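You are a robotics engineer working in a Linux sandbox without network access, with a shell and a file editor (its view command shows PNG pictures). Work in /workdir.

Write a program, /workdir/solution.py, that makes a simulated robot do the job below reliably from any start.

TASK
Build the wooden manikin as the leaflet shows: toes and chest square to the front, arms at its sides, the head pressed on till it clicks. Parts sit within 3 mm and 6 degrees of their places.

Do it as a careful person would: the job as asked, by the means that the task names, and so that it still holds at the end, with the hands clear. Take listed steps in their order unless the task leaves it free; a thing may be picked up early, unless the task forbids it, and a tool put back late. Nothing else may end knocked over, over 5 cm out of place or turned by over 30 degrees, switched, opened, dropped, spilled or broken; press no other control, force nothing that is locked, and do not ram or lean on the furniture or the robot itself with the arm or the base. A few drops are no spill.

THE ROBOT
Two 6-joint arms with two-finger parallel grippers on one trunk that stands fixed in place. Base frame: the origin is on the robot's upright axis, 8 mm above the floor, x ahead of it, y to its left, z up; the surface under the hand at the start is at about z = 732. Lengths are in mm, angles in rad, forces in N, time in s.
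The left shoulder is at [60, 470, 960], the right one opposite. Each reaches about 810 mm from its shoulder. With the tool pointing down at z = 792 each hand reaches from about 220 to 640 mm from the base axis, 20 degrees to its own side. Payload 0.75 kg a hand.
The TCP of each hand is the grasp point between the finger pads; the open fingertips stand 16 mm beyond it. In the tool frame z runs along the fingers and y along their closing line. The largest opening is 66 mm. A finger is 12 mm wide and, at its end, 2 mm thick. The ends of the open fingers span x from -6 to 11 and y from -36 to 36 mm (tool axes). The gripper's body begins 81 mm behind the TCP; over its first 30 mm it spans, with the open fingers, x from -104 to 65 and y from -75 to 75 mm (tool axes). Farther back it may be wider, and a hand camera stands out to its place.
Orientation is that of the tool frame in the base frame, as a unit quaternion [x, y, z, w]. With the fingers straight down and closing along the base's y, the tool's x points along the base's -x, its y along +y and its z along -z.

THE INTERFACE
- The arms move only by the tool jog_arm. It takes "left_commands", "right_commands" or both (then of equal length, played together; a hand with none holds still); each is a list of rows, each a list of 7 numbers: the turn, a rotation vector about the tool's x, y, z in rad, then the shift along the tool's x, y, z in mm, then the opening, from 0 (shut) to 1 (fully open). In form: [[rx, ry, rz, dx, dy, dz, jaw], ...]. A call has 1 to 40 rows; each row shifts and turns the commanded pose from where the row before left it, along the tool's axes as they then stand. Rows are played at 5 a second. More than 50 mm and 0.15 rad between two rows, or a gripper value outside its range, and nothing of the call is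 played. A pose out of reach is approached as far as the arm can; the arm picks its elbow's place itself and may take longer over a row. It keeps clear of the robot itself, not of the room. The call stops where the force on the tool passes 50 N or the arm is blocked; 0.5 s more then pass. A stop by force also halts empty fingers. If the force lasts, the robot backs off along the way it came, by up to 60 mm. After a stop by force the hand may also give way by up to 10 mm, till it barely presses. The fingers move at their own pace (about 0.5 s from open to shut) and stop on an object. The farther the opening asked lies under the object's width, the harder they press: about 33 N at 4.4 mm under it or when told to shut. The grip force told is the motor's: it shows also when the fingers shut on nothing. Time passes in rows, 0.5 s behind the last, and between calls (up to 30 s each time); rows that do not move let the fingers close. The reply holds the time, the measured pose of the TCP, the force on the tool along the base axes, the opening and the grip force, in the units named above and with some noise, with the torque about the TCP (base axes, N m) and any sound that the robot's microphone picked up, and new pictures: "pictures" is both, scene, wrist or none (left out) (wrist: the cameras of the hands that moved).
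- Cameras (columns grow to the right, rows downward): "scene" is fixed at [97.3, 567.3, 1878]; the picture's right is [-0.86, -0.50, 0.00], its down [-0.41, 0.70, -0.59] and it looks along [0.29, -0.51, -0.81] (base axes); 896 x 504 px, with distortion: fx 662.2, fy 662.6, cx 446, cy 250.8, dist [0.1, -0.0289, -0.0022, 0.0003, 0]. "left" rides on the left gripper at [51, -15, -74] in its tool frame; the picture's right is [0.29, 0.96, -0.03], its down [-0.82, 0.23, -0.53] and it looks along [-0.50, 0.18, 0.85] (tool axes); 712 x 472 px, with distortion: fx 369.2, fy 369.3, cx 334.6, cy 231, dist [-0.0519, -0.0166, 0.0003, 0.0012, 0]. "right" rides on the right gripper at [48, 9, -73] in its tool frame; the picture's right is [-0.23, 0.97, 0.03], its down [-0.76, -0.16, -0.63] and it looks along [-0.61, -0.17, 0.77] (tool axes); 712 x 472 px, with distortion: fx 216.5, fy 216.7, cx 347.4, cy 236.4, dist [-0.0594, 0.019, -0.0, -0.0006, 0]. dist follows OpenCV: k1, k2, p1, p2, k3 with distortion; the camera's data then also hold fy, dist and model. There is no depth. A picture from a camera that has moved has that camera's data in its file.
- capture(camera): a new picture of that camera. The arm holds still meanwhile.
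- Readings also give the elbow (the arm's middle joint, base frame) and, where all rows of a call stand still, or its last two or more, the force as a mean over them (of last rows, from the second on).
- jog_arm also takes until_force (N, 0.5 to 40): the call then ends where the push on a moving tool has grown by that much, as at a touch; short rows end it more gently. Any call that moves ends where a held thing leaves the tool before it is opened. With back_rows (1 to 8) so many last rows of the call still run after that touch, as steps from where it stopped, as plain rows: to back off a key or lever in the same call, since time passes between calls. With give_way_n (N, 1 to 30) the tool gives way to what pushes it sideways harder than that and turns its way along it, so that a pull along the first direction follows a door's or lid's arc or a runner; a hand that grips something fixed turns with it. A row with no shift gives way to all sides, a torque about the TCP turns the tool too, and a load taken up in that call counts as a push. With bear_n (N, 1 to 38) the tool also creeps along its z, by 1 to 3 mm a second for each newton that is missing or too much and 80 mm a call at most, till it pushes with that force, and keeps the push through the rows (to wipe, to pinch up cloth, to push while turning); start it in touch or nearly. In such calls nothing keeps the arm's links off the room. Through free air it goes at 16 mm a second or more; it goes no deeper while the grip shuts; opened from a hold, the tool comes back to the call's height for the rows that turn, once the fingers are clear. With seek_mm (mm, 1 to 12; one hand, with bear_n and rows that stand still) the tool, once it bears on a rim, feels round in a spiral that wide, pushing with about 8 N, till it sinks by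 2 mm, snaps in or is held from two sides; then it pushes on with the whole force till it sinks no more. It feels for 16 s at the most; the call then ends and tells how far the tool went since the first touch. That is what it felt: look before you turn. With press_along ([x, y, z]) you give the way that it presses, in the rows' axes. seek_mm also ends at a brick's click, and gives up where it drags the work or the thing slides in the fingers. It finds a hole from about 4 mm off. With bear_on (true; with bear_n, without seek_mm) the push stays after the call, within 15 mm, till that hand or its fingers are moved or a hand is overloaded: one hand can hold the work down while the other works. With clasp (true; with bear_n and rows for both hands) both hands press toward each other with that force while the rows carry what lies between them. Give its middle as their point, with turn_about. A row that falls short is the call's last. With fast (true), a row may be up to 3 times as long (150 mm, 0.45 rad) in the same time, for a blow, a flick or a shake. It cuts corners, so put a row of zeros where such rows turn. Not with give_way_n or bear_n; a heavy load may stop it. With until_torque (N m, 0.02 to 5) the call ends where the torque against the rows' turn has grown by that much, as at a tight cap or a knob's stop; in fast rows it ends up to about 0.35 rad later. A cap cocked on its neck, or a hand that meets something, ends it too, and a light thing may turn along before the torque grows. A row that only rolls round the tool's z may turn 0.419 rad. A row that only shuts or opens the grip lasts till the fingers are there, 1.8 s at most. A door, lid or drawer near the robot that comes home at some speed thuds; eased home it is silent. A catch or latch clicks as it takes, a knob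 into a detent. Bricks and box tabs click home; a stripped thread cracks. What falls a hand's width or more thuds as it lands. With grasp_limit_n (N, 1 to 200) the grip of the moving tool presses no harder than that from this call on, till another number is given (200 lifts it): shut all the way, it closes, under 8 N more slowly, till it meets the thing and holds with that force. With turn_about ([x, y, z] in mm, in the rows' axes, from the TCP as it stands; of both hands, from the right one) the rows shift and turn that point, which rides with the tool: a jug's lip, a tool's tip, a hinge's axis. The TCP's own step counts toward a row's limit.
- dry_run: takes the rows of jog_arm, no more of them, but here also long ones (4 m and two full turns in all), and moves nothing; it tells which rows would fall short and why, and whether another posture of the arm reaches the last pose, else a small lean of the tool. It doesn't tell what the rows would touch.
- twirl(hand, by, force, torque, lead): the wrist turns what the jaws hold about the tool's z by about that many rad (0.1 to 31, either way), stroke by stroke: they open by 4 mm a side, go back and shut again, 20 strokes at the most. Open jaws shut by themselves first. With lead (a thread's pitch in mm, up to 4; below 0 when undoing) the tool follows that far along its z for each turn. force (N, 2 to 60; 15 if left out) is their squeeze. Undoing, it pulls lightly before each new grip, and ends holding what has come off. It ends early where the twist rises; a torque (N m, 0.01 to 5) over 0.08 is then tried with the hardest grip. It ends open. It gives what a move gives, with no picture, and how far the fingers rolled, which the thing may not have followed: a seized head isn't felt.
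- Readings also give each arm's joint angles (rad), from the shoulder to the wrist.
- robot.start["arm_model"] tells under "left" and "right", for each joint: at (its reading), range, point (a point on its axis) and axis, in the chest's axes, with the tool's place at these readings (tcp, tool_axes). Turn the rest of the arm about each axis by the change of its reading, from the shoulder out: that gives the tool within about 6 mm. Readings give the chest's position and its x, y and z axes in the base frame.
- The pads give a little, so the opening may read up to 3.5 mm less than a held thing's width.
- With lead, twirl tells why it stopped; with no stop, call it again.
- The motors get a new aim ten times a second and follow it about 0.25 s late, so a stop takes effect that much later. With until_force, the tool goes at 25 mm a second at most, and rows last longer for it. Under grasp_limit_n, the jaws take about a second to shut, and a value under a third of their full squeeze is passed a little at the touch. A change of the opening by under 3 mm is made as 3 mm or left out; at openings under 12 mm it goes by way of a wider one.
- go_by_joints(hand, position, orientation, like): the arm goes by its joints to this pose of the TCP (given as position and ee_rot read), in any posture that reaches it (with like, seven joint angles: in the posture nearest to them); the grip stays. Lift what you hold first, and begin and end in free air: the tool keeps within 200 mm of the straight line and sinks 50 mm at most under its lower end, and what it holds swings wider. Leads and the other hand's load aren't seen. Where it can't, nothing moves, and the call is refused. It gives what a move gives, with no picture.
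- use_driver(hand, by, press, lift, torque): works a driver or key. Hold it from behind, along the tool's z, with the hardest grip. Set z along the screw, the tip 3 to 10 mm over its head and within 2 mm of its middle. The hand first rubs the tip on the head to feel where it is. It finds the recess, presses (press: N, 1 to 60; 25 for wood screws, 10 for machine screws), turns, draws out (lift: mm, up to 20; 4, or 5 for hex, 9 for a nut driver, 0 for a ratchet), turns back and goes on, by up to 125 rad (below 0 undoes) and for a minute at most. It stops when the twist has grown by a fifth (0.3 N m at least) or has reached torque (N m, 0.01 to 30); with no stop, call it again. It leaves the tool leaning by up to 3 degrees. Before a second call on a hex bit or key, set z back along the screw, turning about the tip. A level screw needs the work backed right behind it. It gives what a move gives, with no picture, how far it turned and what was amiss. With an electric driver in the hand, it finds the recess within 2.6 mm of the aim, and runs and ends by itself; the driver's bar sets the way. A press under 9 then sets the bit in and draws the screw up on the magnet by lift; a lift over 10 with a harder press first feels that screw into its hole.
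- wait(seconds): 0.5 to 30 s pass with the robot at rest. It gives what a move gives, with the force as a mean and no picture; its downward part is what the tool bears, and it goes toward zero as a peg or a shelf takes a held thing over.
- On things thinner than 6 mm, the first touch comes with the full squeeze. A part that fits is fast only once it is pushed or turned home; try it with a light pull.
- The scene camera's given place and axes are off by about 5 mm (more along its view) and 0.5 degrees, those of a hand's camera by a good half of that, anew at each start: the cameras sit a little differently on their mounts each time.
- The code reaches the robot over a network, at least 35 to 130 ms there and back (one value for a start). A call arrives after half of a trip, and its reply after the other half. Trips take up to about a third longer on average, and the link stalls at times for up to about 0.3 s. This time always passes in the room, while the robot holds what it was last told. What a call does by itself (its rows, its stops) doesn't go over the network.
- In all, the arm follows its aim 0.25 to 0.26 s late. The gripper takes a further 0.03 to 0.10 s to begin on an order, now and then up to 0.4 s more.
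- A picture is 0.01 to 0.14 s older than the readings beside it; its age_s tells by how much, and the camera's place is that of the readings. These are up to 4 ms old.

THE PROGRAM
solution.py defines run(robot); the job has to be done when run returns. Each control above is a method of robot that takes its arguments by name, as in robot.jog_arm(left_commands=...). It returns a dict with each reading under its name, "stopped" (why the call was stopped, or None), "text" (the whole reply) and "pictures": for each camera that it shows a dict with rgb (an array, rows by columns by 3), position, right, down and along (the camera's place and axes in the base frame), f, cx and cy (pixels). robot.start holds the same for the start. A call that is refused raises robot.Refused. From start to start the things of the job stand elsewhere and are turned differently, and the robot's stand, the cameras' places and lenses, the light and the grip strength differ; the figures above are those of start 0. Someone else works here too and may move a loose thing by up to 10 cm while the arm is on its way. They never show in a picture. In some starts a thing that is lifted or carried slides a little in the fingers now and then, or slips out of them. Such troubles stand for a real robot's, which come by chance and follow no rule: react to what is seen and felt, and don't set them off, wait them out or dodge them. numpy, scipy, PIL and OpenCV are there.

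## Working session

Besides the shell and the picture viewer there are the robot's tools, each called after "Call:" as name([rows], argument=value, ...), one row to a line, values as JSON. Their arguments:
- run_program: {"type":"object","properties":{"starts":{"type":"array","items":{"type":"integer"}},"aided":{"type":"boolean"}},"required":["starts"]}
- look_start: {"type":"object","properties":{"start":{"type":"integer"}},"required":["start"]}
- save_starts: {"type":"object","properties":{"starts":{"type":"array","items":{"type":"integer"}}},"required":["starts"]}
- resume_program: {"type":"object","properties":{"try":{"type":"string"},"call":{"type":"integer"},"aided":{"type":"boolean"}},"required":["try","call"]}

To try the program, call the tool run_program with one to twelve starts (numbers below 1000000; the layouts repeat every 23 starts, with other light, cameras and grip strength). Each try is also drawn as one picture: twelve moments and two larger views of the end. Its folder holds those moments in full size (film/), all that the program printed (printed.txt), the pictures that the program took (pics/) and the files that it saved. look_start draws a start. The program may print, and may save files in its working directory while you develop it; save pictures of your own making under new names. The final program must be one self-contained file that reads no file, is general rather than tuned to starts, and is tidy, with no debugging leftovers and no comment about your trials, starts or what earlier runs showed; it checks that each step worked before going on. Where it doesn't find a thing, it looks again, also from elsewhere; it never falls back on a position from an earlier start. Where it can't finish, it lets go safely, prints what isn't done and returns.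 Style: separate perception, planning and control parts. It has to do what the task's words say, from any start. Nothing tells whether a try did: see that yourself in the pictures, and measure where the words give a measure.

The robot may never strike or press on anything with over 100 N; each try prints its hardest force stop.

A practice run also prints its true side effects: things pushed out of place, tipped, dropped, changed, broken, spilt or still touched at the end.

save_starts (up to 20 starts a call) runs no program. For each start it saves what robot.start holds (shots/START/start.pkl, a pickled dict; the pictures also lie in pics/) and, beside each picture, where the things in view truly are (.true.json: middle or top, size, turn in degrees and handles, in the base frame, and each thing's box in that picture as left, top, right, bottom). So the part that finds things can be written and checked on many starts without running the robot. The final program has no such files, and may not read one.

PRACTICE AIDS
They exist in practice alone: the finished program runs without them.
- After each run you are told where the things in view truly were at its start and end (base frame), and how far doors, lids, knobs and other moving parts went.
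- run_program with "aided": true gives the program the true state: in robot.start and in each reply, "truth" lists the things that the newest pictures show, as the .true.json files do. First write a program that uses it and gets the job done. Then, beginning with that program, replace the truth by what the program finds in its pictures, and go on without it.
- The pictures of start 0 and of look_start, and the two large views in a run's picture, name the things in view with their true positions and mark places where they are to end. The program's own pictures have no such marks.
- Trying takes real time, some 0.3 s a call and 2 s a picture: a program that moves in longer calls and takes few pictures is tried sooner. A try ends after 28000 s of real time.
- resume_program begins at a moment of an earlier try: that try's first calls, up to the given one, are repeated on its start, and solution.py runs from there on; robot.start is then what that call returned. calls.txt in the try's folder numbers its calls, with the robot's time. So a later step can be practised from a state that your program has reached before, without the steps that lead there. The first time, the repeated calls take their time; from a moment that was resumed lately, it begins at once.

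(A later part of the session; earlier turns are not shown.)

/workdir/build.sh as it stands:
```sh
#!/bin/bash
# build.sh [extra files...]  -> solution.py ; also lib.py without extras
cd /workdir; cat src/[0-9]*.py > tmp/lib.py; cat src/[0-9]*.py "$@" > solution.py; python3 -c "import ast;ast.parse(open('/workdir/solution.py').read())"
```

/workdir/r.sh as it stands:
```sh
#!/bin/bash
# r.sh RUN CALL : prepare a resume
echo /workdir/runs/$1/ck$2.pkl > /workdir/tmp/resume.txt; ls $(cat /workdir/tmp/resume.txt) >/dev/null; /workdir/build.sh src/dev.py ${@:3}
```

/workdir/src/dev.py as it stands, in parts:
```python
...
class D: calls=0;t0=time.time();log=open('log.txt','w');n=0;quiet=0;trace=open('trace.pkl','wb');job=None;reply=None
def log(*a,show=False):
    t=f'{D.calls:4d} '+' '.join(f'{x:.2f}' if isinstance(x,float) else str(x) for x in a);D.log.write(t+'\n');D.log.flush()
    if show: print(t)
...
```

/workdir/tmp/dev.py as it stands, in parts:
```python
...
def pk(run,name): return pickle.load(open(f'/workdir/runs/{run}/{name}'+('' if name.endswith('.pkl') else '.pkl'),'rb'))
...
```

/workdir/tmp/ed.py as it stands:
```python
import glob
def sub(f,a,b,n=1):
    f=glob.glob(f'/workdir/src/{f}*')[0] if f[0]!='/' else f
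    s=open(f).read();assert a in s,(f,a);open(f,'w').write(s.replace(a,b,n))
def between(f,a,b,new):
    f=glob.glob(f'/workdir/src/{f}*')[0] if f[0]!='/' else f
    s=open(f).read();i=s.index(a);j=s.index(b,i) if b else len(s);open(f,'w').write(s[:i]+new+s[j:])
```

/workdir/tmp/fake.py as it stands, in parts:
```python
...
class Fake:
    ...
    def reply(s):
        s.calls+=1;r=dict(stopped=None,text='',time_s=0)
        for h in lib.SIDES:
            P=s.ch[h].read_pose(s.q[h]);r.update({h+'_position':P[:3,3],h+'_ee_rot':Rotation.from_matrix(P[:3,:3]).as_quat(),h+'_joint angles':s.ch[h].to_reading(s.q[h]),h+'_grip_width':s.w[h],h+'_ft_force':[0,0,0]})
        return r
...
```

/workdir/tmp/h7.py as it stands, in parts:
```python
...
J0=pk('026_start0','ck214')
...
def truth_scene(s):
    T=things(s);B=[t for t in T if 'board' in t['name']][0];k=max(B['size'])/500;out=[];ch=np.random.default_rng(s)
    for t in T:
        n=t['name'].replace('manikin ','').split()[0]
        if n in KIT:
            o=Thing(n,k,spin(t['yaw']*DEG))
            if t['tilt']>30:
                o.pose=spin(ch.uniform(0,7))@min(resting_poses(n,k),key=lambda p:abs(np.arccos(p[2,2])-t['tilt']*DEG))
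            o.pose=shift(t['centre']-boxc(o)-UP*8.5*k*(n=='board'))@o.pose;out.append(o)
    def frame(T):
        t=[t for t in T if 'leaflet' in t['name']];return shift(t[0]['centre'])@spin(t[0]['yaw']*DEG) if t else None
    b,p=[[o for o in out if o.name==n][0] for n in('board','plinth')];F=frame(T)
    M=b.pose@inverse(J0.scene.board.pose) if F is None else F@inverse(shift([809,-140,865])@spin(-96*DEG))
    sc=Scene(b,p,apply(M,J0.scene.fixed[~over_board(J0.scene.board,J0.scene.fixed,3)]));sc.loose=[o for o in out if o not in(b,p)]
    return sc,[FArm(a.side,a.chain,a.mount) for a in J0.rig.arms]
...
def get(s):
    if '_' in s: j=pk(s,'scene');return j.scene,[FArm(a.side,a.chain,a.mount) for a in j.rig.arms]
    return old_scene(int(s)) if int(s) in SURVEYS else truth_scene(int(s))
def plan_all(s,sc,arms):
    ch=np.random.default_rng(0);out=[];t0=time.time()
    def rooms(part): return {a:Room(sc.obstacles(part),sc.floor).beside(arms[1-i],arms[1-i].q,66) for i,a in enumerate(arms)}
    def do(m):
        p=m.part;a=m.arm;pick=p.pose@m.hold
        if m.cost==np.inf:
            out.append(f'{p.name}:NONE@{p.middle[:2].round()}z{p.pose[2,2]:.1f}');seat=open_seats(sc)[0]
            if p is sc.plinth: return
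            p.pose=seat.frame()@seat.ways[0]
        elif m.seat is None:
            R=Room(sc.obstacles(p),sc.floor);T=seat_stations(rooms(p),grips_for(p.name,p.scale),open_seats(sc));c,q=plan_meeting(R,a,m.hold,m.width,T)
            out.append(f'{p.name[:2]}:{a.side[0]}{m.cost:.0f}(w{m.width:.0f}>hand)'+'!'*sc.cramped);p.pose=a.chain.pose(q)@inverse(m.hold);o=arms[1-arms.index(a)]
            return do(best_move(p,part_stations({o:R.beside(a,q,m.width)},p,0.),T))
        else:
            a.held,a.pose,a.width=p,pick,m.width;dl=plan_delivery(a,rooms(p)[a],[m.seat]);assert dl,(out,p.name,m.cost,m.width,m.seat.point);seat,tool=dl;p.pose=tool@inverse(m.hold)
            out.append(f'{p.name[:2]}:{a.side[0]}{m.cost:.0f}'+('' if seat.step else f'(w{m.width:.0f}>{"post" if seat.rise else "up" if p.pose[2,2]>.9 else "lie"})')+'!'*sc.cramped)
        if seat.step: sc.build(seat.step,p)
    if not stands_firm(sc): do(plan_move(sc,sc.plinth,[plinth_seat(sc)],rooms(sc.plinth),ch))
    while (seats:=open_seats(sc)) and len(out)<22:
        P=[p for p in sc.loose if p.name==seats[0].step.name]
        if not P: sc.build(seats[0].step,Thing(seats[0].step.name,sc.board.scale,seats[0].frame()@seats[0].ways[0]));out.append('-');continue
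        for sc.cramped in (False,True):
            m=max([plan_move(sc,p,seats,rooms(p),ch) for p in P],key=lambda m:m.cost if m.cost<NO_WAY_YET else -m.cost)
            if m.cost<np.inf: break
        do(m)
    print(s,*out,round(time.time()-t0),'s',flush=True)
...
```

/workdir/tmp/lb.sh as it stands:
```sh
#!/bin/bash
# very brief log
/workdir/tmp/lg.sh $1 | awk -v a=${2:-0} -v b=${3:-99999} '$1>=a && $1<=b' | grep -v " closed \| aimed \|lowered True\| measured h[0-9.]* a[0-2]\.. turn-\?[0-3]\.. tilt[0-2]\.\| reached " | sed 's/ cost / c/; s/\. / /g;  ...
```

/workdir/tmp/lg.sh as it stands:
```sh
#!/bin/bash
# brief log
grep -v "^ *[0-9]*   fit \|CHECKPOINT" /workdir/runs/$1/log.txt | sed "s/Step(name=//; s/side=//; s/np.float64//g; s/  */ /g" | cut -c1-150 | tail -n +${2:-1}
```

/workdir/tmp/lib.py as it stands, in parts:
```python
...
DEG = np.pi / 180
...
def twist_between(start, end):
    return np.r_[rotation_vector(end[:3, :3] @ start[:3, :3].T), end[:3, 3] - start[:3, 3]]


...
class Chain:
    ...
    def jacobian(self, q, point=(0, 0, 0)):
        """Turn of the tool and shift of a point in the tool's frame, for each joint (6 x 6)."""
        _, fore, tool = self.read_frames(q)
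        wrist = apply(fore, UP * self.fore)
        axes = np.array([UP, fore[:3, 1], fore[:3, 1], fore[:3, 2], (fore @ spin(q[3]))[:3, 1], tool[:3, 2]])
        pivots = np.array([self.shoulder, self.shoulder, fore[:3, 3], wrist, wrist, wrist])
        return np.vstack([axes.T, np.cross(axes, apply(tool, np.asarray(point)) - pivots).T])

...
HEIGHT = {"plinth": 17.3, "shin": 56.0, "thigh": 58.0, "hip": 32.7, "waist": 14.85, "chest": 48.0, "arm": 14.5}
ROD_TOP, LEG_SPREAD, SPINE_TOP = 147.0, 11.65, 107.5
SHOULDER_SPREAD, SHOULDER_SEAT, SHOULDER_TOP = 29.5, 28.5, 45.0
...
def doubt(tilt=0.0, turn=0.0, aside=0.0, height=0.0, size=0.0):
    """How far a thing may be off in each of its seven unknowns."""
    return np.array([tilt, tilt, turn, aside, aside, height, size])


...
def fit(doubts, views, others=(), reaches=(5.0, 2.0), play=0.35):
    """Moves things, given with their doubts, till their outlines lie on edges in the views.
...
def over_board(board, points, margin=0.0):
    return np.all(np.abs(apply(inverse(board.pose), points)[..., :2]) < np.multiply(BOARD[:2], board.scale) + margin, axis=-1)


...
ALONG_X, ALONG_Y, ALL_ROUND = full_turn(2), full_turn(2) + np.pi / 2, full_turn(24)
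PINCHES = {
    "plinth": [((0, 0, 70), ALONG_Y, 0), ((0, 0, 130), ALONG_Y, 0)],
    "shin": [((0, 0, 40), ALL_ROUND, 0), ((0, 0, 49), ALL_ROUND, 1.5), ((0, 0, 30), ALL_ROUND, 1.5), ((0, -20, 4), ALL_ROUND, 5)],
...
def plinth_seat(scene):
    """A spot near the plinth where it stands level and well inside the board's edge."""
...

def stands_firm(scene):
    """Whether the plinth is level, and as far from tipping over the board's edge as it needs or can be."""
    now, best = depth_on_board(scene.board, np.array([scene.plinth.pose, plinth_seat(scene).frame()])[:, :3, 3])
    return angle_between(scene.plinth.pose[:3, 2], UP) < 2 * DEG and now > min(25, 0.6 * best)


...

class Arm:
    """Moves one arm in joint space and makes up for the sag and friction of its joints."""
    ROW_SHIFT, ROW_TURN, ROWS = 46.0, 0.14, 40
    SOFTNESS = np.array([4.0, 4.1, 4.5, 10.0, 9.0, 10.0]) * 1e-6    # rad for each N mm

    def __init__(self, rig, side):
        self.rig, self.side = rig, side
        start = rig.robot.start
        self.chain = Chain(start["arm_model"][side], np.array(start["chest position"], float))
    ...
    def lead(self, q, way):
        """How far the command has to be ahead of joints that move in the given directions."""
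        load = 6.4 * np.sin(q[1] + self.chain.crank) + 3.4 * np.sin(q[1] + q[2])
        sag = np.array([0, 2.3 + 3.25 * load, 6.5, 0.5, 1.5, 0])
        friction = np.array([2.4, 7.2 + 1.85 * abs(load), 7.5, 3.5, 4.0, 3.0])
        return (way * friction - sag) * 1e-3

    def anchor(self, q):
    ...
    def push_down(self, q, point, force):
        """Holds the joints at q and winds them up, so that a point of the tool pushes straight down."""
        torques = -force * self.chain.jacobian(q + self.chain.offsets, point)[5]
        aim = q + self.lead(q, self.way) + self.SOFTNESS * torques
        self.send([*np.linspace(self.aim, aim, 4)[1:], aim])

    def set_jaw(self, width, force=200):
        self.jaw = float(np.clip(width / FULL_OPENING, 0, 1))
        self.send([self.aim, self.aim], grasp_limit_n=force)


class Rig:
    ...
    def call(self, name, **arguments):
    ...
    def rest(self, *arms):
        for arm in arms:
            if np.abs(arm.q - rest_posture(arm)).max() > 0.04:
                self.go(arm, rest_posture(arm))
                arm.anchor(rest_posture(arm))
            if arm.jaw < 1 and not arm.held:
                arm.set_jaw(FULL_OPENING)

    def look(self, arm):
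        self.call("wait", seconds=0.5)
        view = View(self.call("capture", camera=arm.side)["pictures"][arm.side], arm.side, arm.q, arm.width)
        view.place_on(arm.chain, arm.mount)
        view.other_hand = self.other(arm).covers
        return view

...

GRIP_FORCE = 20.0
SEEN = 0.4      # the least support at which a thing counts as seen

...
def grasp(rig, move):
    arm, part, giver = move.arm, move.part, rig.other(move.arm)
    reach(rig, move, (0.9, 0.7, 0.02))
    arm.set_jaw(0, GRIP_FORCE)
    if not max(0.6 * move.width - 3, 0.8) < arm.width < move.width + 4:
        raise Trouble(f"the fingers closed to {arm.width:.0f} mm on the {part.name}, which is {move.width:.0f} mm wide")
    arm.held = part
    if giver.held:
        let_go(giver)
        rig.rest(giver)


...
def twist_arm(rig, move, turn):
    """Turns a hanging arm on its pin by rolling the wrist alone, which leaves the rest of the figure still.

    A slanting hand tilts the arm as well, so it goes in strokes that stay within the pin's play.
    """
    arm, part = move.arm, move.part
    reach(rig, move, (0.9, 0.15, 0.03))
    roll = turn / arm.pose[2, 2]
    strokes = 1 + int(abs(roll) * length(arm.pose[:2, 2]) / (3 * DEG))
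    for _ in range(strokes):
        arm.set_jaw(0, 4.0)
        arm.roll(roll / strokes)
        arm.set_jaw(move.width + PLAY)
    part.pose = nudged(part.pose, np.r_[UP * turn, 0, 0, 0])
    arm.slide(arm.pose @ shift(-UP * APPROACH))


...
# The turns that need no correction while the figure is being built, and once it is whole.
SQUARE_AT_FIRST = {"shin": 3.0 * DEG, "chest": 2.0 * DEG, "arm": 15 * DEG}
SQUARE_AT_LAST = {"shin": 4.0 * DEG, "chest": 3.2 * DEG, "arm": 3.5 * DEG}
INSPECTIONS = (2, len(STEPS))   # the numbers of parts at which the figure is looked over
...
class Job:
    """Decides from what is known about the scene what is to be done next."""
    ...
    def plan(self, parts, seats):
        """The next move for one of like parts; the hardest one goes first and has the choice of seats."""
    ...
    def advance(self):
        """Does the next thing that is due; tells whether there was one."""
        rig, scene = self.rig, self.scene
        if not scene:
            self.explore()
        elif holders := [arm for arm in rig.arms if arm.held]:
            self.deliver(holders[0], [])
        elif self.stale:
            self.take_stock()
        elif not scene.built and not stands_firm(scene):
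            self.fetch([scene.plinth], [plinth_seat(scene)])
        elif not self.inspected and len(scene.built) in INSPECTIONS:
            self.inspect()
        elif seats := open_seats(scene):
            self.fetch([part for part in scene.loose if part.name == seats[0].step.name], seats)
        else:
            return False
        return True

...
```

```bash
cd /workdir/tmp && ./lg.sh 039_start220 | head -40; cat tr.py; python3 tr.py 039_start220 178 200; ./lb.sh 039_start209
```

```text
 94 FOUND thigh0.80 thigh0.81 waist0.71 chest0.64 arm0.62 shin0.63 arm0.62 hip0.64 shin0.62 head0.59
 180 FOUND thigh0.79 thigh0.80 waist0.72 chest0.64 arm0.65 shin0.64 arm0.63 hip0.63 shin0.65 head0.64
 182 GRASP plinth right cost 0.0 w25.8 at [ 325. -197. 749.] dir [ 0.15 -0.01 -0.99] -> [ 154.83 -128.02 10. ]
 196 closed 26.50 err [-0.26 0.73 -0.18]
 197 STOP stopped in row 10 (right hand): the held thing left the tool; the commanded pose is now the measured one
 197 TROUBLE the right arm stopped in row 10 (right hand): the held thing left the tool; the commanded pose is now the measured one fetch lift slide f
 257 FOUND thigh0.83 thigh0.82 waist0.70 chest0.64 arm0.60 shin0.64 arm0.66 hip0.67 shin0.67 head0.68
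 257 GRASP plinth right cost 0.0 w25.8 at [ 330. -199. 750.] dir [ 0.16 -0.01 -0.99] -> [ 155.38 -129.39 10. ]
 271 closed 26.50 err [-0.1 -0.47 -0.13]
 272 STOP stopped in row 10 (right hand): the held thing left the tool; the commanded pose is now the measured one
 272 TROUBLE the right arm stopped in row 10 (right hand): the held thing left the tool; the commanded pose is now the measured one fetch lift slide f
 332 FOUND thigh0.84 thigh0.82 waist0.75 chest0.63 arm0.63 shin0.65 arm0.65 hip0.63 shin0.66 head0.61
 332 GRASP plinth right cost 0.0 w25.8 at [ 330. -199. 750.] dir [-0. 0.05 -1. ] -> [ 155.41 -127.59 10. ]
 346 closed 26.50 err [-0.3 0.19 -1.53]
 347 STOP stopped in row 10 (right hand): the held thing left the tool; the commanded pose is now the measured one
 347 TROUBLE the right arm stopped in row 10 (right hand): the held thing left the tool; the commanded pose is now the measured one fetch lift slide f
 360 fit_from 41 plinth 0.20 1258
 360 TROUBLE the plinth is not seen where it should be deliver locate_held require_seen
 362 STOP stopped in row 6 (right hand): the held thing left the tool; the commanded pose is now the measured one
 364 END 525s
from dev import *
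for t in trace(sys.argv[1]):
    if int(sys.argv[2])<=t[0]<=int(sys.argv[3]): print(t[0],f'{t[1]:.1f}','/'.join(t[3][1:4]),t[4][0],t[5],'' if t[6] is None else ((t[6]-t[5])*1e3).round().astype(int),t[8].round().astype(int),t[10],t[11][:3,3].round().astype(int))
178 304.9 tour/side_views/explore l [-0.25 -0.46  1.96  0.    1.48  0.  ] [  1 -24  -9   0   1   0] [ 1  0 -3] 65.9 [ 300  412 1079]
180 308.7 follow/travel/tour r [ 0.24 -0.47  1.97  0.01  1.48 -0.  ] [  3 -22   2  -4   1  -1] [4 2 2] 65.9 [ 307 -402 1082]
181 323.9 set_jaw/rest/fetch l [-0.25 -0.46  1.96  0.    1.48  0.  ] [  1 -24  -9   0   1   0] [ 1 -1 -3] 65.9 [ 300  412 1079]
182 325.0 set_jaw/rest/fetch r [ 0.24 -0.47  1.97  0.01  1.48 -0.  ] [  3 -21   1  -3   1   0] [4 1 2] 65.9 [ 307 -403 1082]
183 332.1 follow/travel/go r [ 1.26  0.79  1.41 -0.56  1.54  1.41] [  1  -1 -12  -6   3   3] [-1 -4  1] 65.9 [ 278 -116  805]
184 333.2 look_at/reach/grasp l [-0.25 -0.46  1.96  0.    1.48  0.  ] [  1 -24  -9   0   1   0] [ 1 -1 -3] 65.9 [ 300  412 1079]
186 334.7 set_jaw/reach/grasp r [ 1.26  0.8   1.41 -0.55  1.54  1.42] [  1  -4 -12  -6   5   2] [-1 -2  1] 35.9 [ 278 -115  804]
187 339.6 follow/travel/go r [ 0.92  0.09  1.97 -0.16  1.02 -0.47] [ 0  3 -3 -5  1  4] [1 0 4] 35.9 [ 300 -191  914]
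188 340.7 reach/grasp/fetch l [-0.25 -0.46  1.96  0.    1.48  0.  ] [  1 -24  -9   0   1   0] [ 1 -1 -3] 65.9 [ 300  412 1079]
190 342.7 follow/slide/reach r [ 0.91  0.12  1.99 -0.16  0.98 -0.47] [  1   2  -2 -10   0  12] [0 1 3] 35.9 [ 303 -192  900]
191 344.6 follow/slide/reach r [ 0.91  0.15  2.01 -0.17  0.93 -0.46] [-1  2  0 -9 -1 11] [0 0 3] 35.9 [ 305 -191  885]
192 345.7 reach/grasp/fetch l [-0.25 -0.46  1.96  0.    1.48  0.  ] [  0 -25  -8   0   1   0] [ 1 -1 -3] 65.9 [ 300  412 1079]
194 348.0 follow/slide/reach r [ 0.9   0.17  2.02 -0.17  0.89 -0.46] [-1  2  0 -8 -2  9] [1 0 2] 35.9 [ 307 -192  873]
195 349.0 follow/settle/reach r [ 0.9   0.18  2.02 -0.18  0.89 -0.44] [-2  2 -2 -1 -2 -3] [1 0 2] 35.9 [ 308 -193  870]
196 350.4 set_jaw/grasp/fetch r [ 0.9   0.18  2.02 -0.18  0.89 -0.44] [-2  1 -2 -1 -2 -3] [-1 -1  3] 26.5 [ 307 -193  870]
197 353.7 follow/slide/lift r [ 0.9   0.13  1.99 -0.17  0.97 -0.46] [  2 -35 -11  -3   0   1] [ 0 -1  0] 0.0 [ 308 -193  895]
198 355.8 work/run/run l [-0.25 -0.46  1.96  0.    1.48  0.  ] [  0 -25  -8   0   1   0] [1 0 1] 65.9 [ 300  412 1079]
199 357.3 set_jaw/withdraw/recover r [ 0.9   0.13  1.99 -0.17  0.97 -0.46] [ 2  1 -1  0  2  1] [1 1 1] 10.1 [ 309 -193  895]
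200 359.8 follow/slide/withdraw r [ 0.91  0.08  1.96 -0.16  1.03 -0.47] [  4 -22 -11   0   5  -3] [ 0  0 -4] 10.1 [ 306 -192  923]
 94 FOUND shin0.71 thigh0.66 waist0.61 hip0.65 thigh0.68 head0.59 arm0.60 chest0.59 shin0.65 arm0.52
 180 FOUND shin0.73 thigh0.58 waist0.68 hip0.60 thigh0.72 head0.63 arm0.66 chest0.58 shin0.64 arm0.57
 182 GRASP plinth right c0.0 w27.6 at [321 -86 762] dir [ 0 0 -1.] -> [ 3.07 -85.73 10 ]
 210 measured h13.9 a5.2 turn-0.2 tilt1.5 rise 0.00
 241 GRASP shin right c16.7 w16.0 at [ 626 -172 751] dir [ 0.34 0.13 -0.93] -> None
 269 GRASP shin left c3.9 w16.0 at [ 353 116 1132] dir [ 0 -0.48 -0.88] -> 'shin', -1)
 338 PLACED shin -1 h0.5 a0.4 turn-1.4 tilt0.1 500s 
 341 GRASP shin right c8.6 w16.9 at [564 -83 787] dir [-0.12 0.63 -0.77] -> 'shin', 1)
 407 PLACED shin 1 h0.5 a0.4 turn1.2 tilt0.3 616s 
 424 fit_from 21 shin 0.67 446
 424 fit_from 21 shin 0.61 474
 424 CORRECT shin 1 h0.7 a0.6 turn3.3 tilt0.3 
 424 GRASP shin right c2.7 w16.9 at [364 -85 808] dir [-0.49 0.06 -0.87] -> 'shin', 1)
 450 measured h0.6 a0.4 turn4.5 tilt0.2 rise 133.28
 472 INSPECTED False shin+ 0.6, shin- -1.0 
 489 fit_from 21 shin 0.63 431
 489 fit_from 21 shin 0.64 450
 489 INSPECTED True shin+ 2.6, shin- 0.0 
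 489 GRASP thigh left c1.4 w21.8 at [498 154 788] dir [ 0.59 0.26 -0.76] -> 'thigh', -1)
 549 PLACED thigh -1 h0.9 a0.5 turn-0.0 tilt0.2 831s 
 552 GRASP thigh right c0.3 w21.8 at [ 480 -316 789] dir [-0 -0.01 -1 ] -> 'thigh', 1)
 614 PLACED thigh 1 h0.1 a0.4 turn-0.0 tilt0.2 926s 
 617 GRASP hip right c5.1 w29.6 at [451 -18 768] dir [-0.17 0.62 -0.77] -> 'hip', 0)
 674 PLACED hip 0 h0.6 a1.1 turn-1.0 tilt0.3 1016s 
 677 GRASP waist right c3.5 w22.1 at [ 400 -177 760] dir [ 0 -0.02 -1 ] -> 'waist', 0)
 732 PLACED waist 0 h-1.1 a0.4 turn0.0 tilt0.2 1132s 
 735 GRASP chest right c2.5 w39.8 at [342 104 777] dir [ 0.2 0.28 -0.94] -> 'chest', 0)
 764 measured h73.2 a1.2 turn4.1 tilt1.9 rise 61.62
 788 PLACED chest 0 h-0.7 a0.3 turn0.0 tilt0.6 1242s 
 791 GRASP arm left c9.9 w15.1 at [530 142 875] dir [ 0 -0.18 -0.98] -> None
 825 GRASP arm right c4.5 w11.0 at [ 311 82 1105] dir [-0.04 0.7 -0.72] -> 'arm', 1)
 878 PLACED arm 1 h0.5 a1.0 turn0.9 tilt4.9 1433s 
 881 GRASP arm right c1.1 w12.5 at [ 516 -265 874] dir [-0.01 0.34 -0.94] -> 'arm', -1)
 916 measured h28.8 a1.1 turn5.9 tilt0.8 rise 16.96
 938 PLACED arm -1 h0.8 a1.1 turn-5.5 tilt3.9 1552s 
 941 GRASP head right c0.0 w26.3 at [ 501 -163 780] dir [ 0.16 0.08 -0.98] -> 'head', 0)
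 985 SOUND heard: snap
 998 PLACED head 0 h-0.9 a0.2 turn0.0 tilt0.7 1768s 
1039 fit_from 21 shin 0.64 501
1039 fit_from 21 shin 0.63 543
1039 fit_from 21 chest 0.56 594
1039 fit_from 21 arm 0.65 989
1039 fit_from 21 arm 0.59 815
1039 CORRECT arm -1 h0.7 a0.7 turn-5.9 tilt4.1 
1039 TWIST right 5.87 c3.7 dir [-0.22 0 -0.97] [ 0 -1 0]
1057 INSPECTED False arm+ 2.5, arm- 0.5, chest 1.3, shin+ 0.1, shin- -1.5 
1098 fit_from 21 shin 0.66 381
1098 fit_from 21 shin 0.65 480
1098 fit_from 21 chest 0.56 531
1098 fit_from 21 arm 0.61 765
1098 fit_from 21 arm 0.59 933
1098 INSPECTED True arm+ 3.4, arm- -0.7, chest 1.8, shin+ 0.1, shin- -1.9 
1098 END 1963s
```

View /workdir/runs/039_start220/film.png

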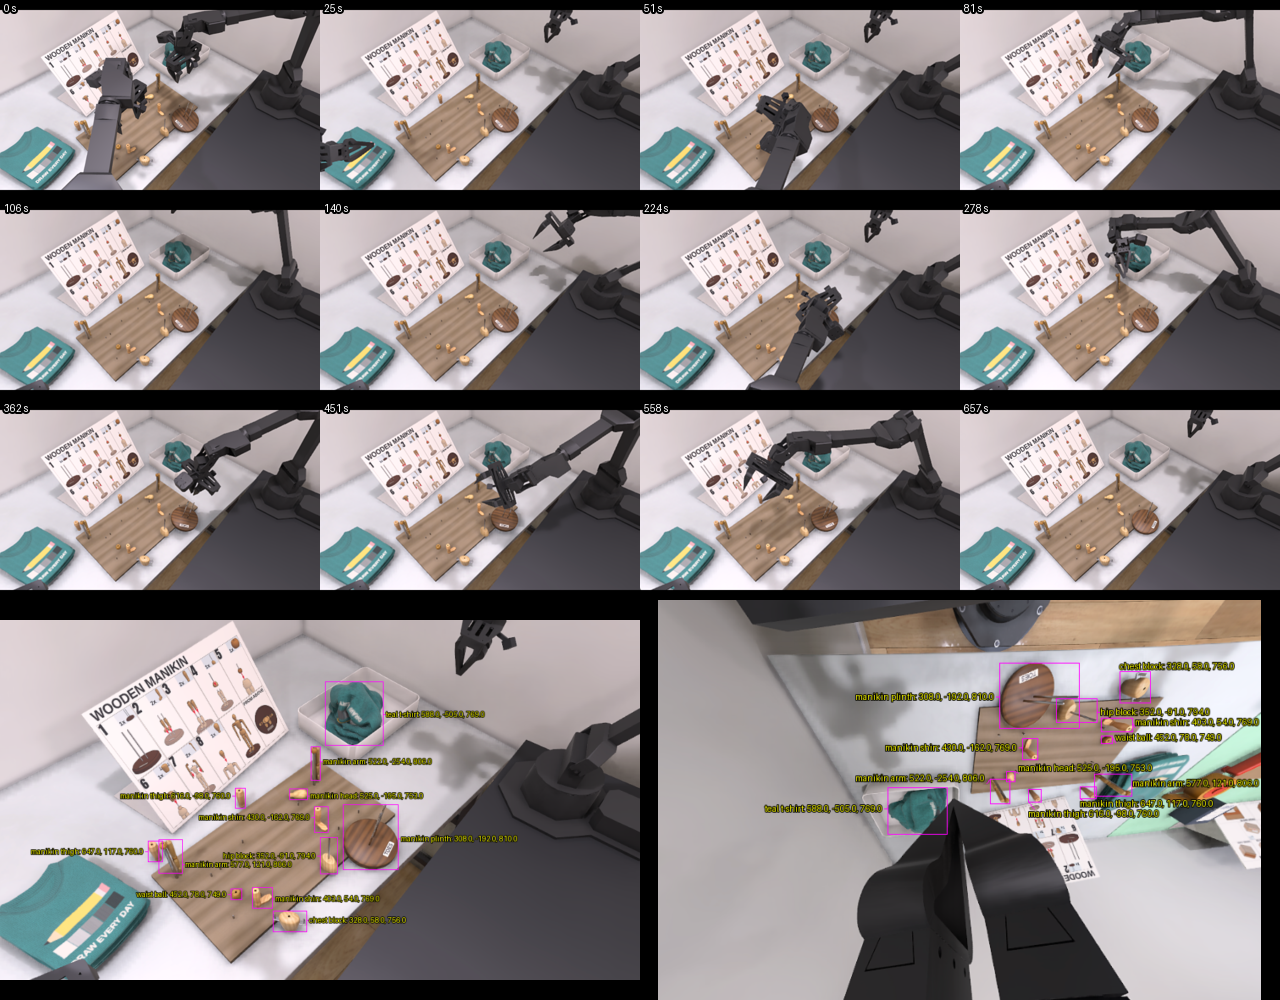

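```bash
cd /workdir/tmp && python3 tr.py 039_start220 271 273;python3 tr.py 039_start220 346 351; python3 tr.py 039_start220 360 364; echo; python3 tr.py 039_start209 195 226 | grep -v " l \["; for r in 039_start209 037_start14 037_start2 031_start4 031_start8; do grep -A8 "GRASP plinth" ../runs/$r/log.txt | grep "GRASP\|closed\|has_sl\|locate_held\|measured" | cut -c1-150; done; grep "^19[67]\|^ *19[67] " ../runs/039_start220/calls.txt | cut -c1-900
```

```text
271 485.0 set_jaw/grasp/fetch r [ 0.89  0.17  2.03 -0.2   0.88  1.97] [ 0 -1  0 -1 -1 -1] [0 0 2] 26.5 [ 313 -200  871]
272 488.4 follow/slide/lift r [ 0.89  0.12  2.   -0.18  0.97  1.95] [  1 -35 -10   0   1   2] [-1 -1  0] 0.0 [ 312 -199  897]
273 490.6 work/run/run l [-0.25 -0.45  1.97  0.01  1.47 -0.  ] [  6 -41  -5  -3   8   1] [0 0 0] 65.9 [ 301  411 1071]
346 620.0 set_jaw/grasp/fetch r [0.79 0.21 1.98 0.04 0.95 1.09] [ 4 -6  0 -6  2  8] [1 1 5] 26.5 [ 316 -200  869]
347 623.1 follow/slide/lift r [0.79 0.17 1.94 0.03 1.03 1.1 ] [  1 -42 -15   1  -1  -4] [-1 -1  1] 3.6 [ 315 -201  891]
348 625.3 work/run/run l [-0.26 -0.43  1.97  0.    1.46 -0.  ] [  8 -56 -15  -7  17   3] [-1  1 -1] 65.9 [ 305  409 1069]
349 626.4 has_slipped/deliver/advance l [-0.26 -0.43  1.97  0.    1.46 -0.  ] [  9 -56 -15  -7  17   3] [-1  1 -1] 65.9 [ 305  409 1069]
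351 627.8 watch/deliver/advance l [-0.26 -0.43  1.97  0.    1.46 -0.  ] [  9 -56 -15  -7  17   3] [-1  1 -1] 65.9 [ 305  409 1069]
360 645.9 rest/watch/deliver l [-0.25 -0.46  1.97  0.    1.48  0.  ]  [ 0 -1 -4] 65.9 [ 299  411 1077]
361 650.1 work/run/run l [-0.25 -0.47  1.97  0.    1.48  0.  ] [ -1 -23 -12  -1   1  -5] [ 1  0 -3] 65.9 [ 299  411 1078]
362 652.3 follow/slide/lift r [0.79 0.13 1.92 0.02 1.07 1.11] [ -1 -47 -42   0  64   4] [ 0 -1  0] 0.0 [ 317 -200  910]
363 656.4 follow/travel/go r [ 0.24 -0.48  1.97  0.01  1.47 -0.01] [  4  -6   0 -11   5   4] [4 2 2] 0.0 [ 306 -403 1085]
364 657.3 rest/work/run r [ 0.24 -0.47  1.97  0.    1.47 -0.01]  [-1 -1 -2] 0.0 [ 307 -403 1082]

195 329.6 follow/settle/reach r [ 0.95  0.46  1.51  0.06  1.2  -1.02] [-1 -2  0  3 -3  5] [1 1 1] 37.8 [319 -82 893]
196 330.9 set_jaw/grasp/fetch r [ 0.95  0.46  1.51  0.06  1.2  -1.01] [-1 -4  1  1 -4  3] [-1 -1  3] 28.5 [319 -82 892]
197 333.5 follow/slide/lift r [ 0.95  0.45  1.47  0.06  1.26 -1.01] [ -2 -65 -20   2   5   4] [  1   0 -12] 28.5 [318 -84 907]
200 336.2 follow/travel/go r [ 0.89  0.51  1.38  0.05  1.3  -1.07] [ -3 -14 -23   1   5  -2] [-4 -7 -8] 28.5 [351 -84 906]
211 358.7 follow/slide/aim_at_seat r [ 0.89  0.52  1.41  0.06  1.25 -1.07] [ -2 -13   3   3 -21  -3] [-2 -2 10] 28.5 [350 -85 893]
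212 359.4 follow/settle/aim_at_seat r [ 0.89  0.52  1.41  0.06  1.24 -1.07] [ -2  -7  -2   4 -19  -4] [-3 -4 13] 28.5 [351 -84 893]
213 360.2 follow/settle/aim_at_seat r [ 0.89  0.52  1.41  0.06  1.24 -1.07] [ -2  -6  -1   3 -23  -5] [-4 -6 13] 28.5 [351 -84 893]
214 360.9 follow/settle/aim_at_seat r [ 0.89  0.52  1.41  0.07  1.24 -1.08] [ -2  -6   0   0 -24  -2] [-6 -7 14] 28.5 [351 -84 893]
215 361.7 follow/settle/aim_at_seat r [ 0.89  0.52  1.41  0.07  1.24 -1.08] [ -3  -5   1   1 -26  -4] [-5 -7 13] 28.5 [351 -84 893]
216 362.4 follow/settle/aim_at_seat r [ 0.89  0.52  1.41  0.07  1.24 -1.08] [ -3  -5   1   1 -27  -3] [-5 -6 13] 28.5 [351 -84 893]
217 363.2 follow/settle/aim_at_seat r [ 0.89  0.52  1.41  0.07  1.24 -1.08] [ -4  -5   0   2 -27  -3] [-5 -6 12] 28.5 [351 -84 893]
218 363.9 follow/settle/aim_at_seat r [ 0.89  0.52  1.41  0.07  1.24 -1.08] [ -4  -5   1   1 -27  -3] [-5 -5 15] 28.5 [351 -83 893]
219 364.7 follow/settle/aim_at_seat r [ 0.89  0.52  1.41  0.07  1.24 -1.08] [ -4  -5   1   1 -27  -1] [-6 -8 12] 28.5 [351 -84 893]
220 365.5 follow/settle/aim_at_seat r [ 0.89  0.52  1.41  0.07  1.24 -1.08] [ -5  -5   1   1 -28  -2] [-6 -7 10] 28.5 [351 -84 893]
221 366.2 follow/settle/aim_at_seat r [ 0.89  0.52  1.41  0.07  1.24 -1.08] [ -5  -5   1   2 -28  -2] [-6 -6  9] 28.5 [351 -84 893]
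222 367.0 follow/slide/lower r [ 0.89  0.51  1.41  0.07  1.23 -1.08] [  4  -3   1  -6 -21   6] [-4 -6 15] 28.5 [352 -83 893]
223 367.8 follow/slide/lower r [ 0.89  0.51  1.42  0.06  1.23 -1.08] [  3   1  -2  -3 -18   7] [-3 -6 15] 28.5 [352 -83 893]
224 368.8 follow/slide/lower r [ 0.89  0.51  1.42  0.06  1.23 -1.07] [  2   3 -16   7 -16   4] [ -7 -12   7] 28.5 [352 -83 893]
225 369.5 follow/slide/lower r [ 0.89  0.51  1.42  0.06  1.23 -1.08] [ -3   6 -18   9 -14  -3] [ -8 -11  10] 28.5 [352 -83 893]
226 370.4 follow/slide/lower r [ 0.89  0.51  1.42  0.07  1.23 -1.08] [  0   7 -19   2 -13  -2] [ -9 -12   7] 28.5 [352 -83 893]
 182 GRASP plinth right cost 0.0 w27.6 at [321. -86. 762.] dir [ 0.  0. -1.] -> [  3.07 -85.73  10.  ]
 196  closed 28.50 err [ 0.04  0.33 -0.07]
 199   fit 3 has_slipped r plinth s0.79 n402 r[ 0.6 -0.1  0.3] d[-0.1 -0.1 -0.5]
 210   fit 4 locate_held rll plinth s0.70 n1253 r[-0.5  0.1 -0.3] d[-0.2 -0.1 -0.3]
 210  measured h13.9 a5.2 turn-0.2 tilt1.5 rise 0.00
 182 GRASP plinth left cost 0.0 w27.3 at [333.  33. 766.] dir [ 0.32 -0.02 -0.95] -> [ -59.41 -118.45   10.  ]
 196  closed 28.10 err [ 0.17 -0.44 -0.45]
 199   fit 3 has_slipped l plinth s0.29 n492 r[0.7 0.  1.3] d[-1.7  1.4 -0.6]
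 209   fit 4 locate_held lrr plinth s0.24 n1237 r[-0.   1.2  1.8] d[-2.3  0.2  0.7]
 220   fit 5 locate_held lrr plinth s0.66 n1271 r[ 0.1 -0.  -0.1] d[ 0.2  0.1 -0.1]
 246 GRASP plinth right cost 0.0 w27.3 at [358.  -1. 768.] dir [ 0.17 -0.02 -0.98] -> [-32.94 -87.71  10.  ]
 260  closed 28.10 err [-0.27  0.07 -1.03]
 263   fit 10 has_slipped r plinth s0.63 n488 r[-0.1 -0.8  0.3] d[ 0.7  0.  -0.2]
 274   fit 11 locate_held rll plinth s0.61 n1337 r[ 0.3 -0.4  1.4] d[0.1 0.8 0.1]
 274  measured h2.3 a8.1 turn1.4 tilt1.9 rise 0.00
 180 GRASP plinth right cost 0.0 w27.6 at [321. -86. 762.] dir [ 0.  0. -1.] -> [  3.31 -85.74  10.  ]
 199  closed 28.50 err [0.26 0.61 0.32]
 202   fit 3 has_slipped r plinth s0.80 n419 r[ 0.7  0.2 -0.2] d[ 0.1  0.7 -0.6]
 213   fit 4 locate_held rll plinth s0.66 n1288 r[-0.1  0.1 -0.8] d[-0.9  1.  -0.7]
 213  measured h14.8 a4.1 turn-0.6 tilt1.2 rise 0.00
 180 GRASP plinth right cost 0.1 w27.3 at [ 335. -104.  756.] dir [-0.09 -0.15 -0.98] -> [ 13.12 -86.69  10.  ]
 194  closed 28.30 err [-0.03  0.12  0.31]
 197   fit 3 has_slipped r plinth s0.79 n280 r[ 0.8 -0.4 -0.1] d[-0.   0.2 -0.7]
 208   fit 4 locate_held rll plinth s0.65 n1155 r[ 0.2  0.1 -0.2] d[-0.   0.7 -0.3]
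 208  measured h15.4 a1.5 turn-0.2 tilt0.9 rise 0.00
196 350.4 s jog_arm
197 353.7 s jog_arm
```

```bash
cd /workdir && cat > src/x6.py <<'EOF'

def _run(robot):
    job=Job(robot);rig,sc=job.rig,job.scene
    rig.rest(*rig.arms)
    m=job.plan([sc.plinth],[plinth_seat(sc)]);a=m.arm
    grasp(rig,m)
    a.set_jaw(0);log('full',a.width,D.reply['right_gripper_force'],a.force,show=True)
    p0=a.pose;q0=a.q.copy();a.way=np.array([0,-1,-1,0,0,0.])
    for f in (2,4,6,8,10,12,14,16,18):
        a.push_down(q0,np.array([4,0,8.]),-f);rig.call('wait',seconds=.5)
        t=replace(sc.plinth);fit({t:doubt(.05,.05,2,4)},[rig.look(a)],[],(6.,3.,2.))
        log('pull',f,a.width,a.force,twist_between(p0,a.pose)/[DEG,DEG,DEG,1,1,1],'slip',twist_between(sc.plinth.pose,t.pose)/[DEG,DEG,DEG,1,1,1],t.support,show=True)
    rig.call('wait',seconds=15)
    t=replace(sc.plinth);fit({t:doubt(.05,.05,2,4)},[rig.look(a)],[],(6.,3.,2.))
    log('later',a.width,a.force,'slip',twist_between(sc.plinth.pose,t.pose)/[DEG,DEG,DEG,1,1,1],t.support,show=True)
EOF
ls runs/039_start220/ck*; ./r.sh 039_start220 180 src/x6.py
```

```text
runs/039_start220/ck180.pkl
runs/039_start220/ck257.pkl
runs/039_start220/ck332.pkl
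```

Call:
resume_program(try="039_start220", call=180)

```text
start 220: the program ran to its end; ended at 390 s after 56 calls; force stops 0; side effects: mk plinth is still touched; picture: runs/040_start220/film.png
truly, at the start (base frame, mm): manikin plinth middle [313.0, -199.0, 811.0], turned 171.0 degrees; manikin shin middle [429.0, -163.0, 769.0], turned -99.0 degrees; manikin thigh middle [647.0, 117.0, 760.0], turned 7.0 degrees; manikin shin middle [402.0, 54.0, 769.0], turned -18.0 degrees; manikin thigh middle [616.0, -98.0, 760.0], turned -25.0 degrees; hip block middle [351.0, -91.0, 794.0], turned 171.0 degrees; waist ball middle [452.0, 77.0, 749.0], turned 122.0 degrees; chest block middle [328.0, 58.0, 756.0], turned -152.0 degrees; manikin arm middle [576.0, 120.0, 806.0], turned -95.0 degrees; manikin arm middle [521.0, -255.0, 806.0], turned -95.0 degrees; manikin head middle [526.0, -198.0, 753.0], turned 39.0 degrees; manikin board middle [471.0, -73.0, 798.0], turned -95.0 degrees; teal t-shirt middle [588.0, -505.0, 769.0], its own corners (two of the hem, then the upper outer ends) [[528.0, -502.0, 738.0], [582.0, -502.0, 738.0], [613.0, -608.0, 738.0], [546.0, -423.0, 738.0]], the middle of its top edge [672.0, -522.0, 740.0], 19% lying open; folded teal t-shirt middle [651.0, 298.0, 783.0]
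truly, at the end (base frame, mm): manikin plinth middle [319.0, -191.0, 822.0], turned 170.0 degrees; manikin shin middle [429.0, -163.0, 769.0], turned -99.0 degrees; manikin thigh middle [647.0, 117.0, 760.0], turned 7.0 degrees; manikin shin middle [402.0, 54.0, 769.0], turned -18.0 degrees; manikin thigh middle [616.0, -98.0, 760.0], turned -25.0 degrees; hip block middle [351.0, -91.0, 794.0], turned 171.0 degrees; waist ball middle [452.0, 77.0, 749.0], turned 122.0 degrees; chest block middle [328.0, 58.0, 756.0], turned -152.0 degrees; manikin arm middle [576.0, 120.0, 806.0], turned -95.0 degrees; manikin arm middle [521.0, -255.0, 806.0], turned -95.0 degrees; manikin head middle [525.0, -196.0, 753.0], turned 85.0 degrees; manikin board middle [471.0, -73.0, 798.0], turned -95.0 degrees; teal t-shirt middle [588.0, -505.0, 769.0], its own corners (two of the hem, then the upper outer ends) [[528.0, -502.0, 738.0], [582.0, -502.0, 738.0], [613.0, -608.0, 738.0], [546.0, -423.0, 738.0]], the middle of its top edge [672.0, -522.0, 740.0], 19% lying open; shirt basket middle [585.0, -516.0, 762.0], turned -95.0 degrees
 197 full 26.50 29.60 [0.05 0.89 3.8 ]
 201 pull 2 26.50 [-1.25 -1.49 -9.11] [ 0.24  0.36 -0.11 -0.34  0.94  0.55] slip [ 0.33  0.28 -0.3  -0.33  0.18 -0.33] 0.79
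 205 pull 4 26.50 [-0.23 -0.47 -8.93] [ 0.17  0.31 -0.17 -0.1   0.76  0.58] slip [ 0.39  0.28 -0.26 -0.35  0.19 -0.4 ] 0.80
 209 pull 6 26.50 [-0.08 -0.51 -9.08] [ 0.32  0.1  -0.24  0.98  1.66  1.74] slip [ 0.39  0.29 -0.23 -0.36  0.19 -0.38] 0.80
 213 pull 8 26.50 [  0.79   0.87 -10.01] [ 0.39 -0.13  0.05  1.2   2.38  1.82] slip [ 0.4   0.32 -0.13 -0.37  0.17 -0.48] 0.80
 217 pull 10 26.50 [ 0.02  0.71 -9.81] [ 0.59 -0.09 -0.1   1.19  2.81  2.51] slip [ 0.52  0.27 -0.04 -0.38  0.14 -0.49] 0.80
 221 pull 12 26.50 [  0.01   0.26 -10.76] [ 0.67 -0.12 -0.14  1.87  3.69  3.83] slip [ 0.43  0.33 -0.2  -0.43  0.08 -0.46] 0.80
 225 pull 14 26.50 [ 1.75  1.33 -9.51] [ 0.94 -0.65 -0.22  3.31  4.69  5.95] slip [ 0.44  0.35 -0.27 -0.52  0.03 -0.47] 0.80
 229 pull 16 26.50 [ -0.02   0.06 -10.31] [ 1.21 -0.7   0.22  3.99  5.61  8.09] slip [ 0.62  0.33 -0.21 -0.54  0.05 -0.64] 0.80
 233 pull 18 26.50 [ 1.63  2.43 -9.15] [ 1.74 -1.16  0.14  5.34  6.79 10.84] slip [ 0.29  0.47 -0.29 -0.74 -0.49 -0.66] 0.81
 236 later 26.50 [ 1.91  2.29 -8.86] slip [ 0.22  0.49 -0.24 -0.8  -0.6  -0.74] 0.81
 236 END 280s
```

```bash
cd /workdir/tmp && cat > e44.py <<'EOF'
from ed import *
sub('22_','''ROD_TOP, LEG_SPREAD''','''WEIGHT = {"plinth": 7.0}        # in N; the other parts are too light to matter
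ROD_TOP, LEG_SPREAD''')
sub('50_','''        return (way * friction - sag) * 1e-3
''','''        weight = WEIGHT.get(self.held.name, 0.0) if self.held else 0.0
        return (way * friction - sag) * 1e-3 + (weight and weight * self.SOFTNESS * self.chain.jacobian(q)[5])
''')
sub('52_','''    arm.set_jaw(0, GRIP_FORCE)
''','''    arm.set_jaw(0, FULL_FORCE if part.name in WEIGHT else GRIP_FORCE)
''')
sub('52_','''GRIP_FORCE = 20.0
''','')
sub('50_','''class Arm:''','''LIGHT_FORCE, GRIP_FORCE, FULL_FORCE = 4.0, 20.0, 200.0


class Arm:''')
sub('50_','force=200)','force=FULL_FORCE)')
sub('52_','arm.set_jaw(0, 4.0)','arm.set_jaw(0, LIGHT_FORCE)')
sub('42_','((0, 0, 130), ALONG_Y, 0)','((0, 0, 121), ALONG_Y, 0)')
sub('42_','''def stands_firm(scene):
    """Whether the plinth is level, and as far from tipping over the board's edge as it needs or can be."""
''','''def stands_firm(scene, margin):
    """Whether the plinth is level, with its middle inside the board's edge by the margin or as far as can be."""
''')
sub('42_','now > min(25, 0.6 * best)','now > min(margin, 0.6 * best)')
sub('60_','not stands_firm(scene):','not stands_firm(scene, 25.0 if self.troubles[0] < 3 else 3.0):')
sub('60_','{"shin": 3.0 * DEG','{"shin": 3.5 * DEG')
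sub('60_','{"shin": 4.0 * DEG','{"shin": 4.2 * DEG')
sub('/workdir/tmp/h7.py','stands_firm(sc)','stands_firm(sc,25)')
sub('/workdir/tmp/h7.py','J0.scene.fixed[~over_board(J0.scene.board,J0.scene.fixed,3)]','J0.scene.leaflet')
EOF
python3 e44.py && cd .. && ./build.sh src/dev.py && cd tmp && python3 - <<'EOF'
from dev import *
for r in ('039_start220','039_start209'):
    j=pk(r,'ck180');m=j.plan([j.scene.plinth],[plinth_seat(j.scene)]);print(m.cost,m.hold)
EOF
```

```text
0.019261849317143913 [[  0.     1.    -0.     0.  ]
 [  1.    -0.    -0.    -4.  ]
 [ -0.     0.    -1.   121.05]
 [  0.     0.     0.     1.  ]]
0.0064339740066537395 [[ -0.    -1.    -0.     0.  ]
 [ -1.    -0.    -0.     4.  ]
 [  0.    -0.    -1.   129.34]
 [  0.     0.     0.     1.  ]]
```

Call:
run_program(starts=[220,222])

```text
start 220: the program ran to its end; ended at 3152 s after 1653 calls; force stops 0; side effects: none; picture: runs/041_start220/film.png
truly, at the start (base frame, mm): manikin plinth middle [313.0, -199.0, 811.0], turned 171.0 degrees; manikin shin middle [429.0, -163.0, 769.0], turned -99.0 degrees; manikin thigh middle [647.0, 117.0, 760.0], turned 7.0 degrees; manikin shin middle [402.0, 54.0, 769.0], turned -18.0 degrees; manikin thigh middle [616.0, -98.0, 760.0], turned -25.0 degrees; hip block middle [351.0, -91.0, 794.0], turned 171.0 degrees; waist ball middle [452.0, 77.0, 749.0], turned 122.0 degrees; chest block middle [328.0, 58.0, 756.0], turned -152.0 degrees; manikin arm middle [576.0, 120.0, 806.0], turned -95.0 degrees; manikin arm middle [521.0, -255.0, 806.0], turned -95.0 degrees; manikin head middle [526.0, -198.0, 753.0], turned 39.0 degrees; manikin board middle [471.0, -73.0, 798.0], turned -95.0 degrees; teal t-shirt middle [588.0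, -505.0, 769.0], its own corners (two of the hem, then the upper outer ends) [[528.0, -502.0, 738.0], [582.0, -502.0, 738.0], [613.0, -608.0, 738.0], [546.0, -423.0, 738.0]], the middle of its top edge [672.0, -522.0, 740.0], 19% lying open; folded teal t-shirt middle [651.0, 298.0, 783.0]
truly, at the end (base frame, mm): manikin plinth middle [338.0, -208.0, 813.0], turned 171.0 degrees; manikin shin middle [329.0, -196.0, 786.0], turned 171.0 degrees; manikin thigh middle [327.0, -206.0, 841.0], turned -18.0 degrees; manikin shin middle [351.0, -200.0, 786.0], turned 171.0 degrees; manikin thigh middle [350.0, -210.0, 841.0], turned 112.0 degrees; hip block middle [381.0, -65.0, 756.0], turned 147.0 degrees; waist ball middle [388.0, -53.0, 756.0], turned 152.0 degrees; chest block middle [372.0, -79.0, 756.0], turned 147.0 degrees; manikin arm middle [318.0, -48.0, 739.0], turned -8.0 degrees; manikin arm middle [423.0, -89.0, 749.0], turned 129.0 degrees; manikin head middle [343.0, -121.0, 755.0], turned 141.0 degrees; teal t-shirt middle [588.0, -505.0, 769.0], its own corners (two of the hem, then the upper outer ends) [[528.0, -502.0, 738.0], [582.0, -502.0, 738.0], [613.0, -608.0, 738.0], [546.0, -423.0, 738.0]], the middle of its top edge [672.0, -522.0, 740.0], 19% lying open
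 474 INSPECTED True shin+ 1.8, shin- 1.6 
trouble: no hand can take the thigh
trouble: the head is not seen where it should be
trouble: the head is not seen where it should be
trouble: the head is no longer on the figure
trouble: the head is not found
trouble: the hip is not seen where it should be
1646 SOUND heard: thud
not done: head not in place; the head has not clicked
1653 END 3286s

start 222: the program ran to its end; ended at 2534 s after 1404 calls; force stops 0; side effects: none; picture: runs/041_start222/film.png
truly, at the start (base frame, mm): manikin plinth middle [324.0, -135.0, 807.0], turned -159.0 degrees; manikin shin middle [615.0, 122.0, 750.0], turned -61.0 degrees; manikin thigh middle [416.0, 129.0, 769.0], turned 53.0 degrees; manikin shin middle [396.0, 45.0, 768.0], turned -156.0 degrees; manikin thigh middle [569.0, -337.0, 759.0], turned 114.0 degrees; hip block middle [284.0, 185.0, 782.0], turned 121.0 degrees; waist ball middle [357.0, 160.0, 748.0], turned -7.0 degrees; chest block middle [519.0, 67.0, 764.0], turned 115.0 degrees; manikin arm middle [514.0, 168.0, 804.0], turned -80.0 degrees; manikin arm middle [557.0, -200.0, 804.0], turned -80.0 degrees; manikin head middle [550.0, -139.0, 751.0], turned 74.0 degrees; manikin board middle [464.0, -40.0, 796.0], turned -81.0 degrees; teal t-shirt middle [651.0, -483.0, 768.0], its own corners (two of the hem, then the upper outer ends) [[591.0, -490.0, 737.0], [644.0, -480.0, 737.0], [693.0, -580.0, 737.0], [595.0, -409.0, 737.0]], the middle of its top edge [736.0, -485.0, 739.0], 19% lying open; shirt basket middle [649.0, -494.0, 760.0], turned -85.0 degrees
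truly, at the end (base frame, mm): manikin plinth middle [396.0, -79.0, 810.0], turned -162.0 degrees; manikin shin middle [403.0, -65.0, 784.0], turned -162.0 degrees; manikin thigh middle [385.0, -82.0, 838.0], turned -15.0 degrees; manikin shin middle [381.0, -72.0, 784.0], turned -163.0 degrees; manikin thigh middle [406.0, -75.0, 838.0], turned -67.0 degrees; hip block middle [396.0, -79.0, 915.0], turned 18.0 degrees; waist ball middle [396.0, -79.0, 902.0], turned 104.0 degrees; chest block middle [396.0, -79.0, 931.0], turned -162.0 degrees; manikin arm middle [367.0, -88.0, 895.0], turned -164.0 degrees; manikin arm middle [426.0, -70.0, 895.0], turned 17.0 degrees; manikin head middle [396.0, -79.0, 974.0], turned -69.0 degrees; folded teal t-shirt middle [567.0, 380.0, 782.0]; folded teal t-shirt middle [570.0, 374.0, 762.0]; folded teal t-shirt middle [572.0, 383.0, 742.0]
trouble: the shin is not seen where it should be
trouble: the shin is not seen where it should be
 728 INSPECTED True shin+ -1.4, shin- 0.9 
1015 STOP stopped in row 1 (left hand): the held thing left the tool; the commanded pose is now the measured one
trouble: the left arm stopped in row 1 (left hand): the held thing left the tool; the commanded pose is now the measured one
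1350 SOUND heard: snap
1404 INSPECTED True arm+ -2.1, arm- 0.7, chest -0.6, shin+ -0.3, shin- 0.9 
done: the manikin is built and its head has clicked
1404 END 2613s
```

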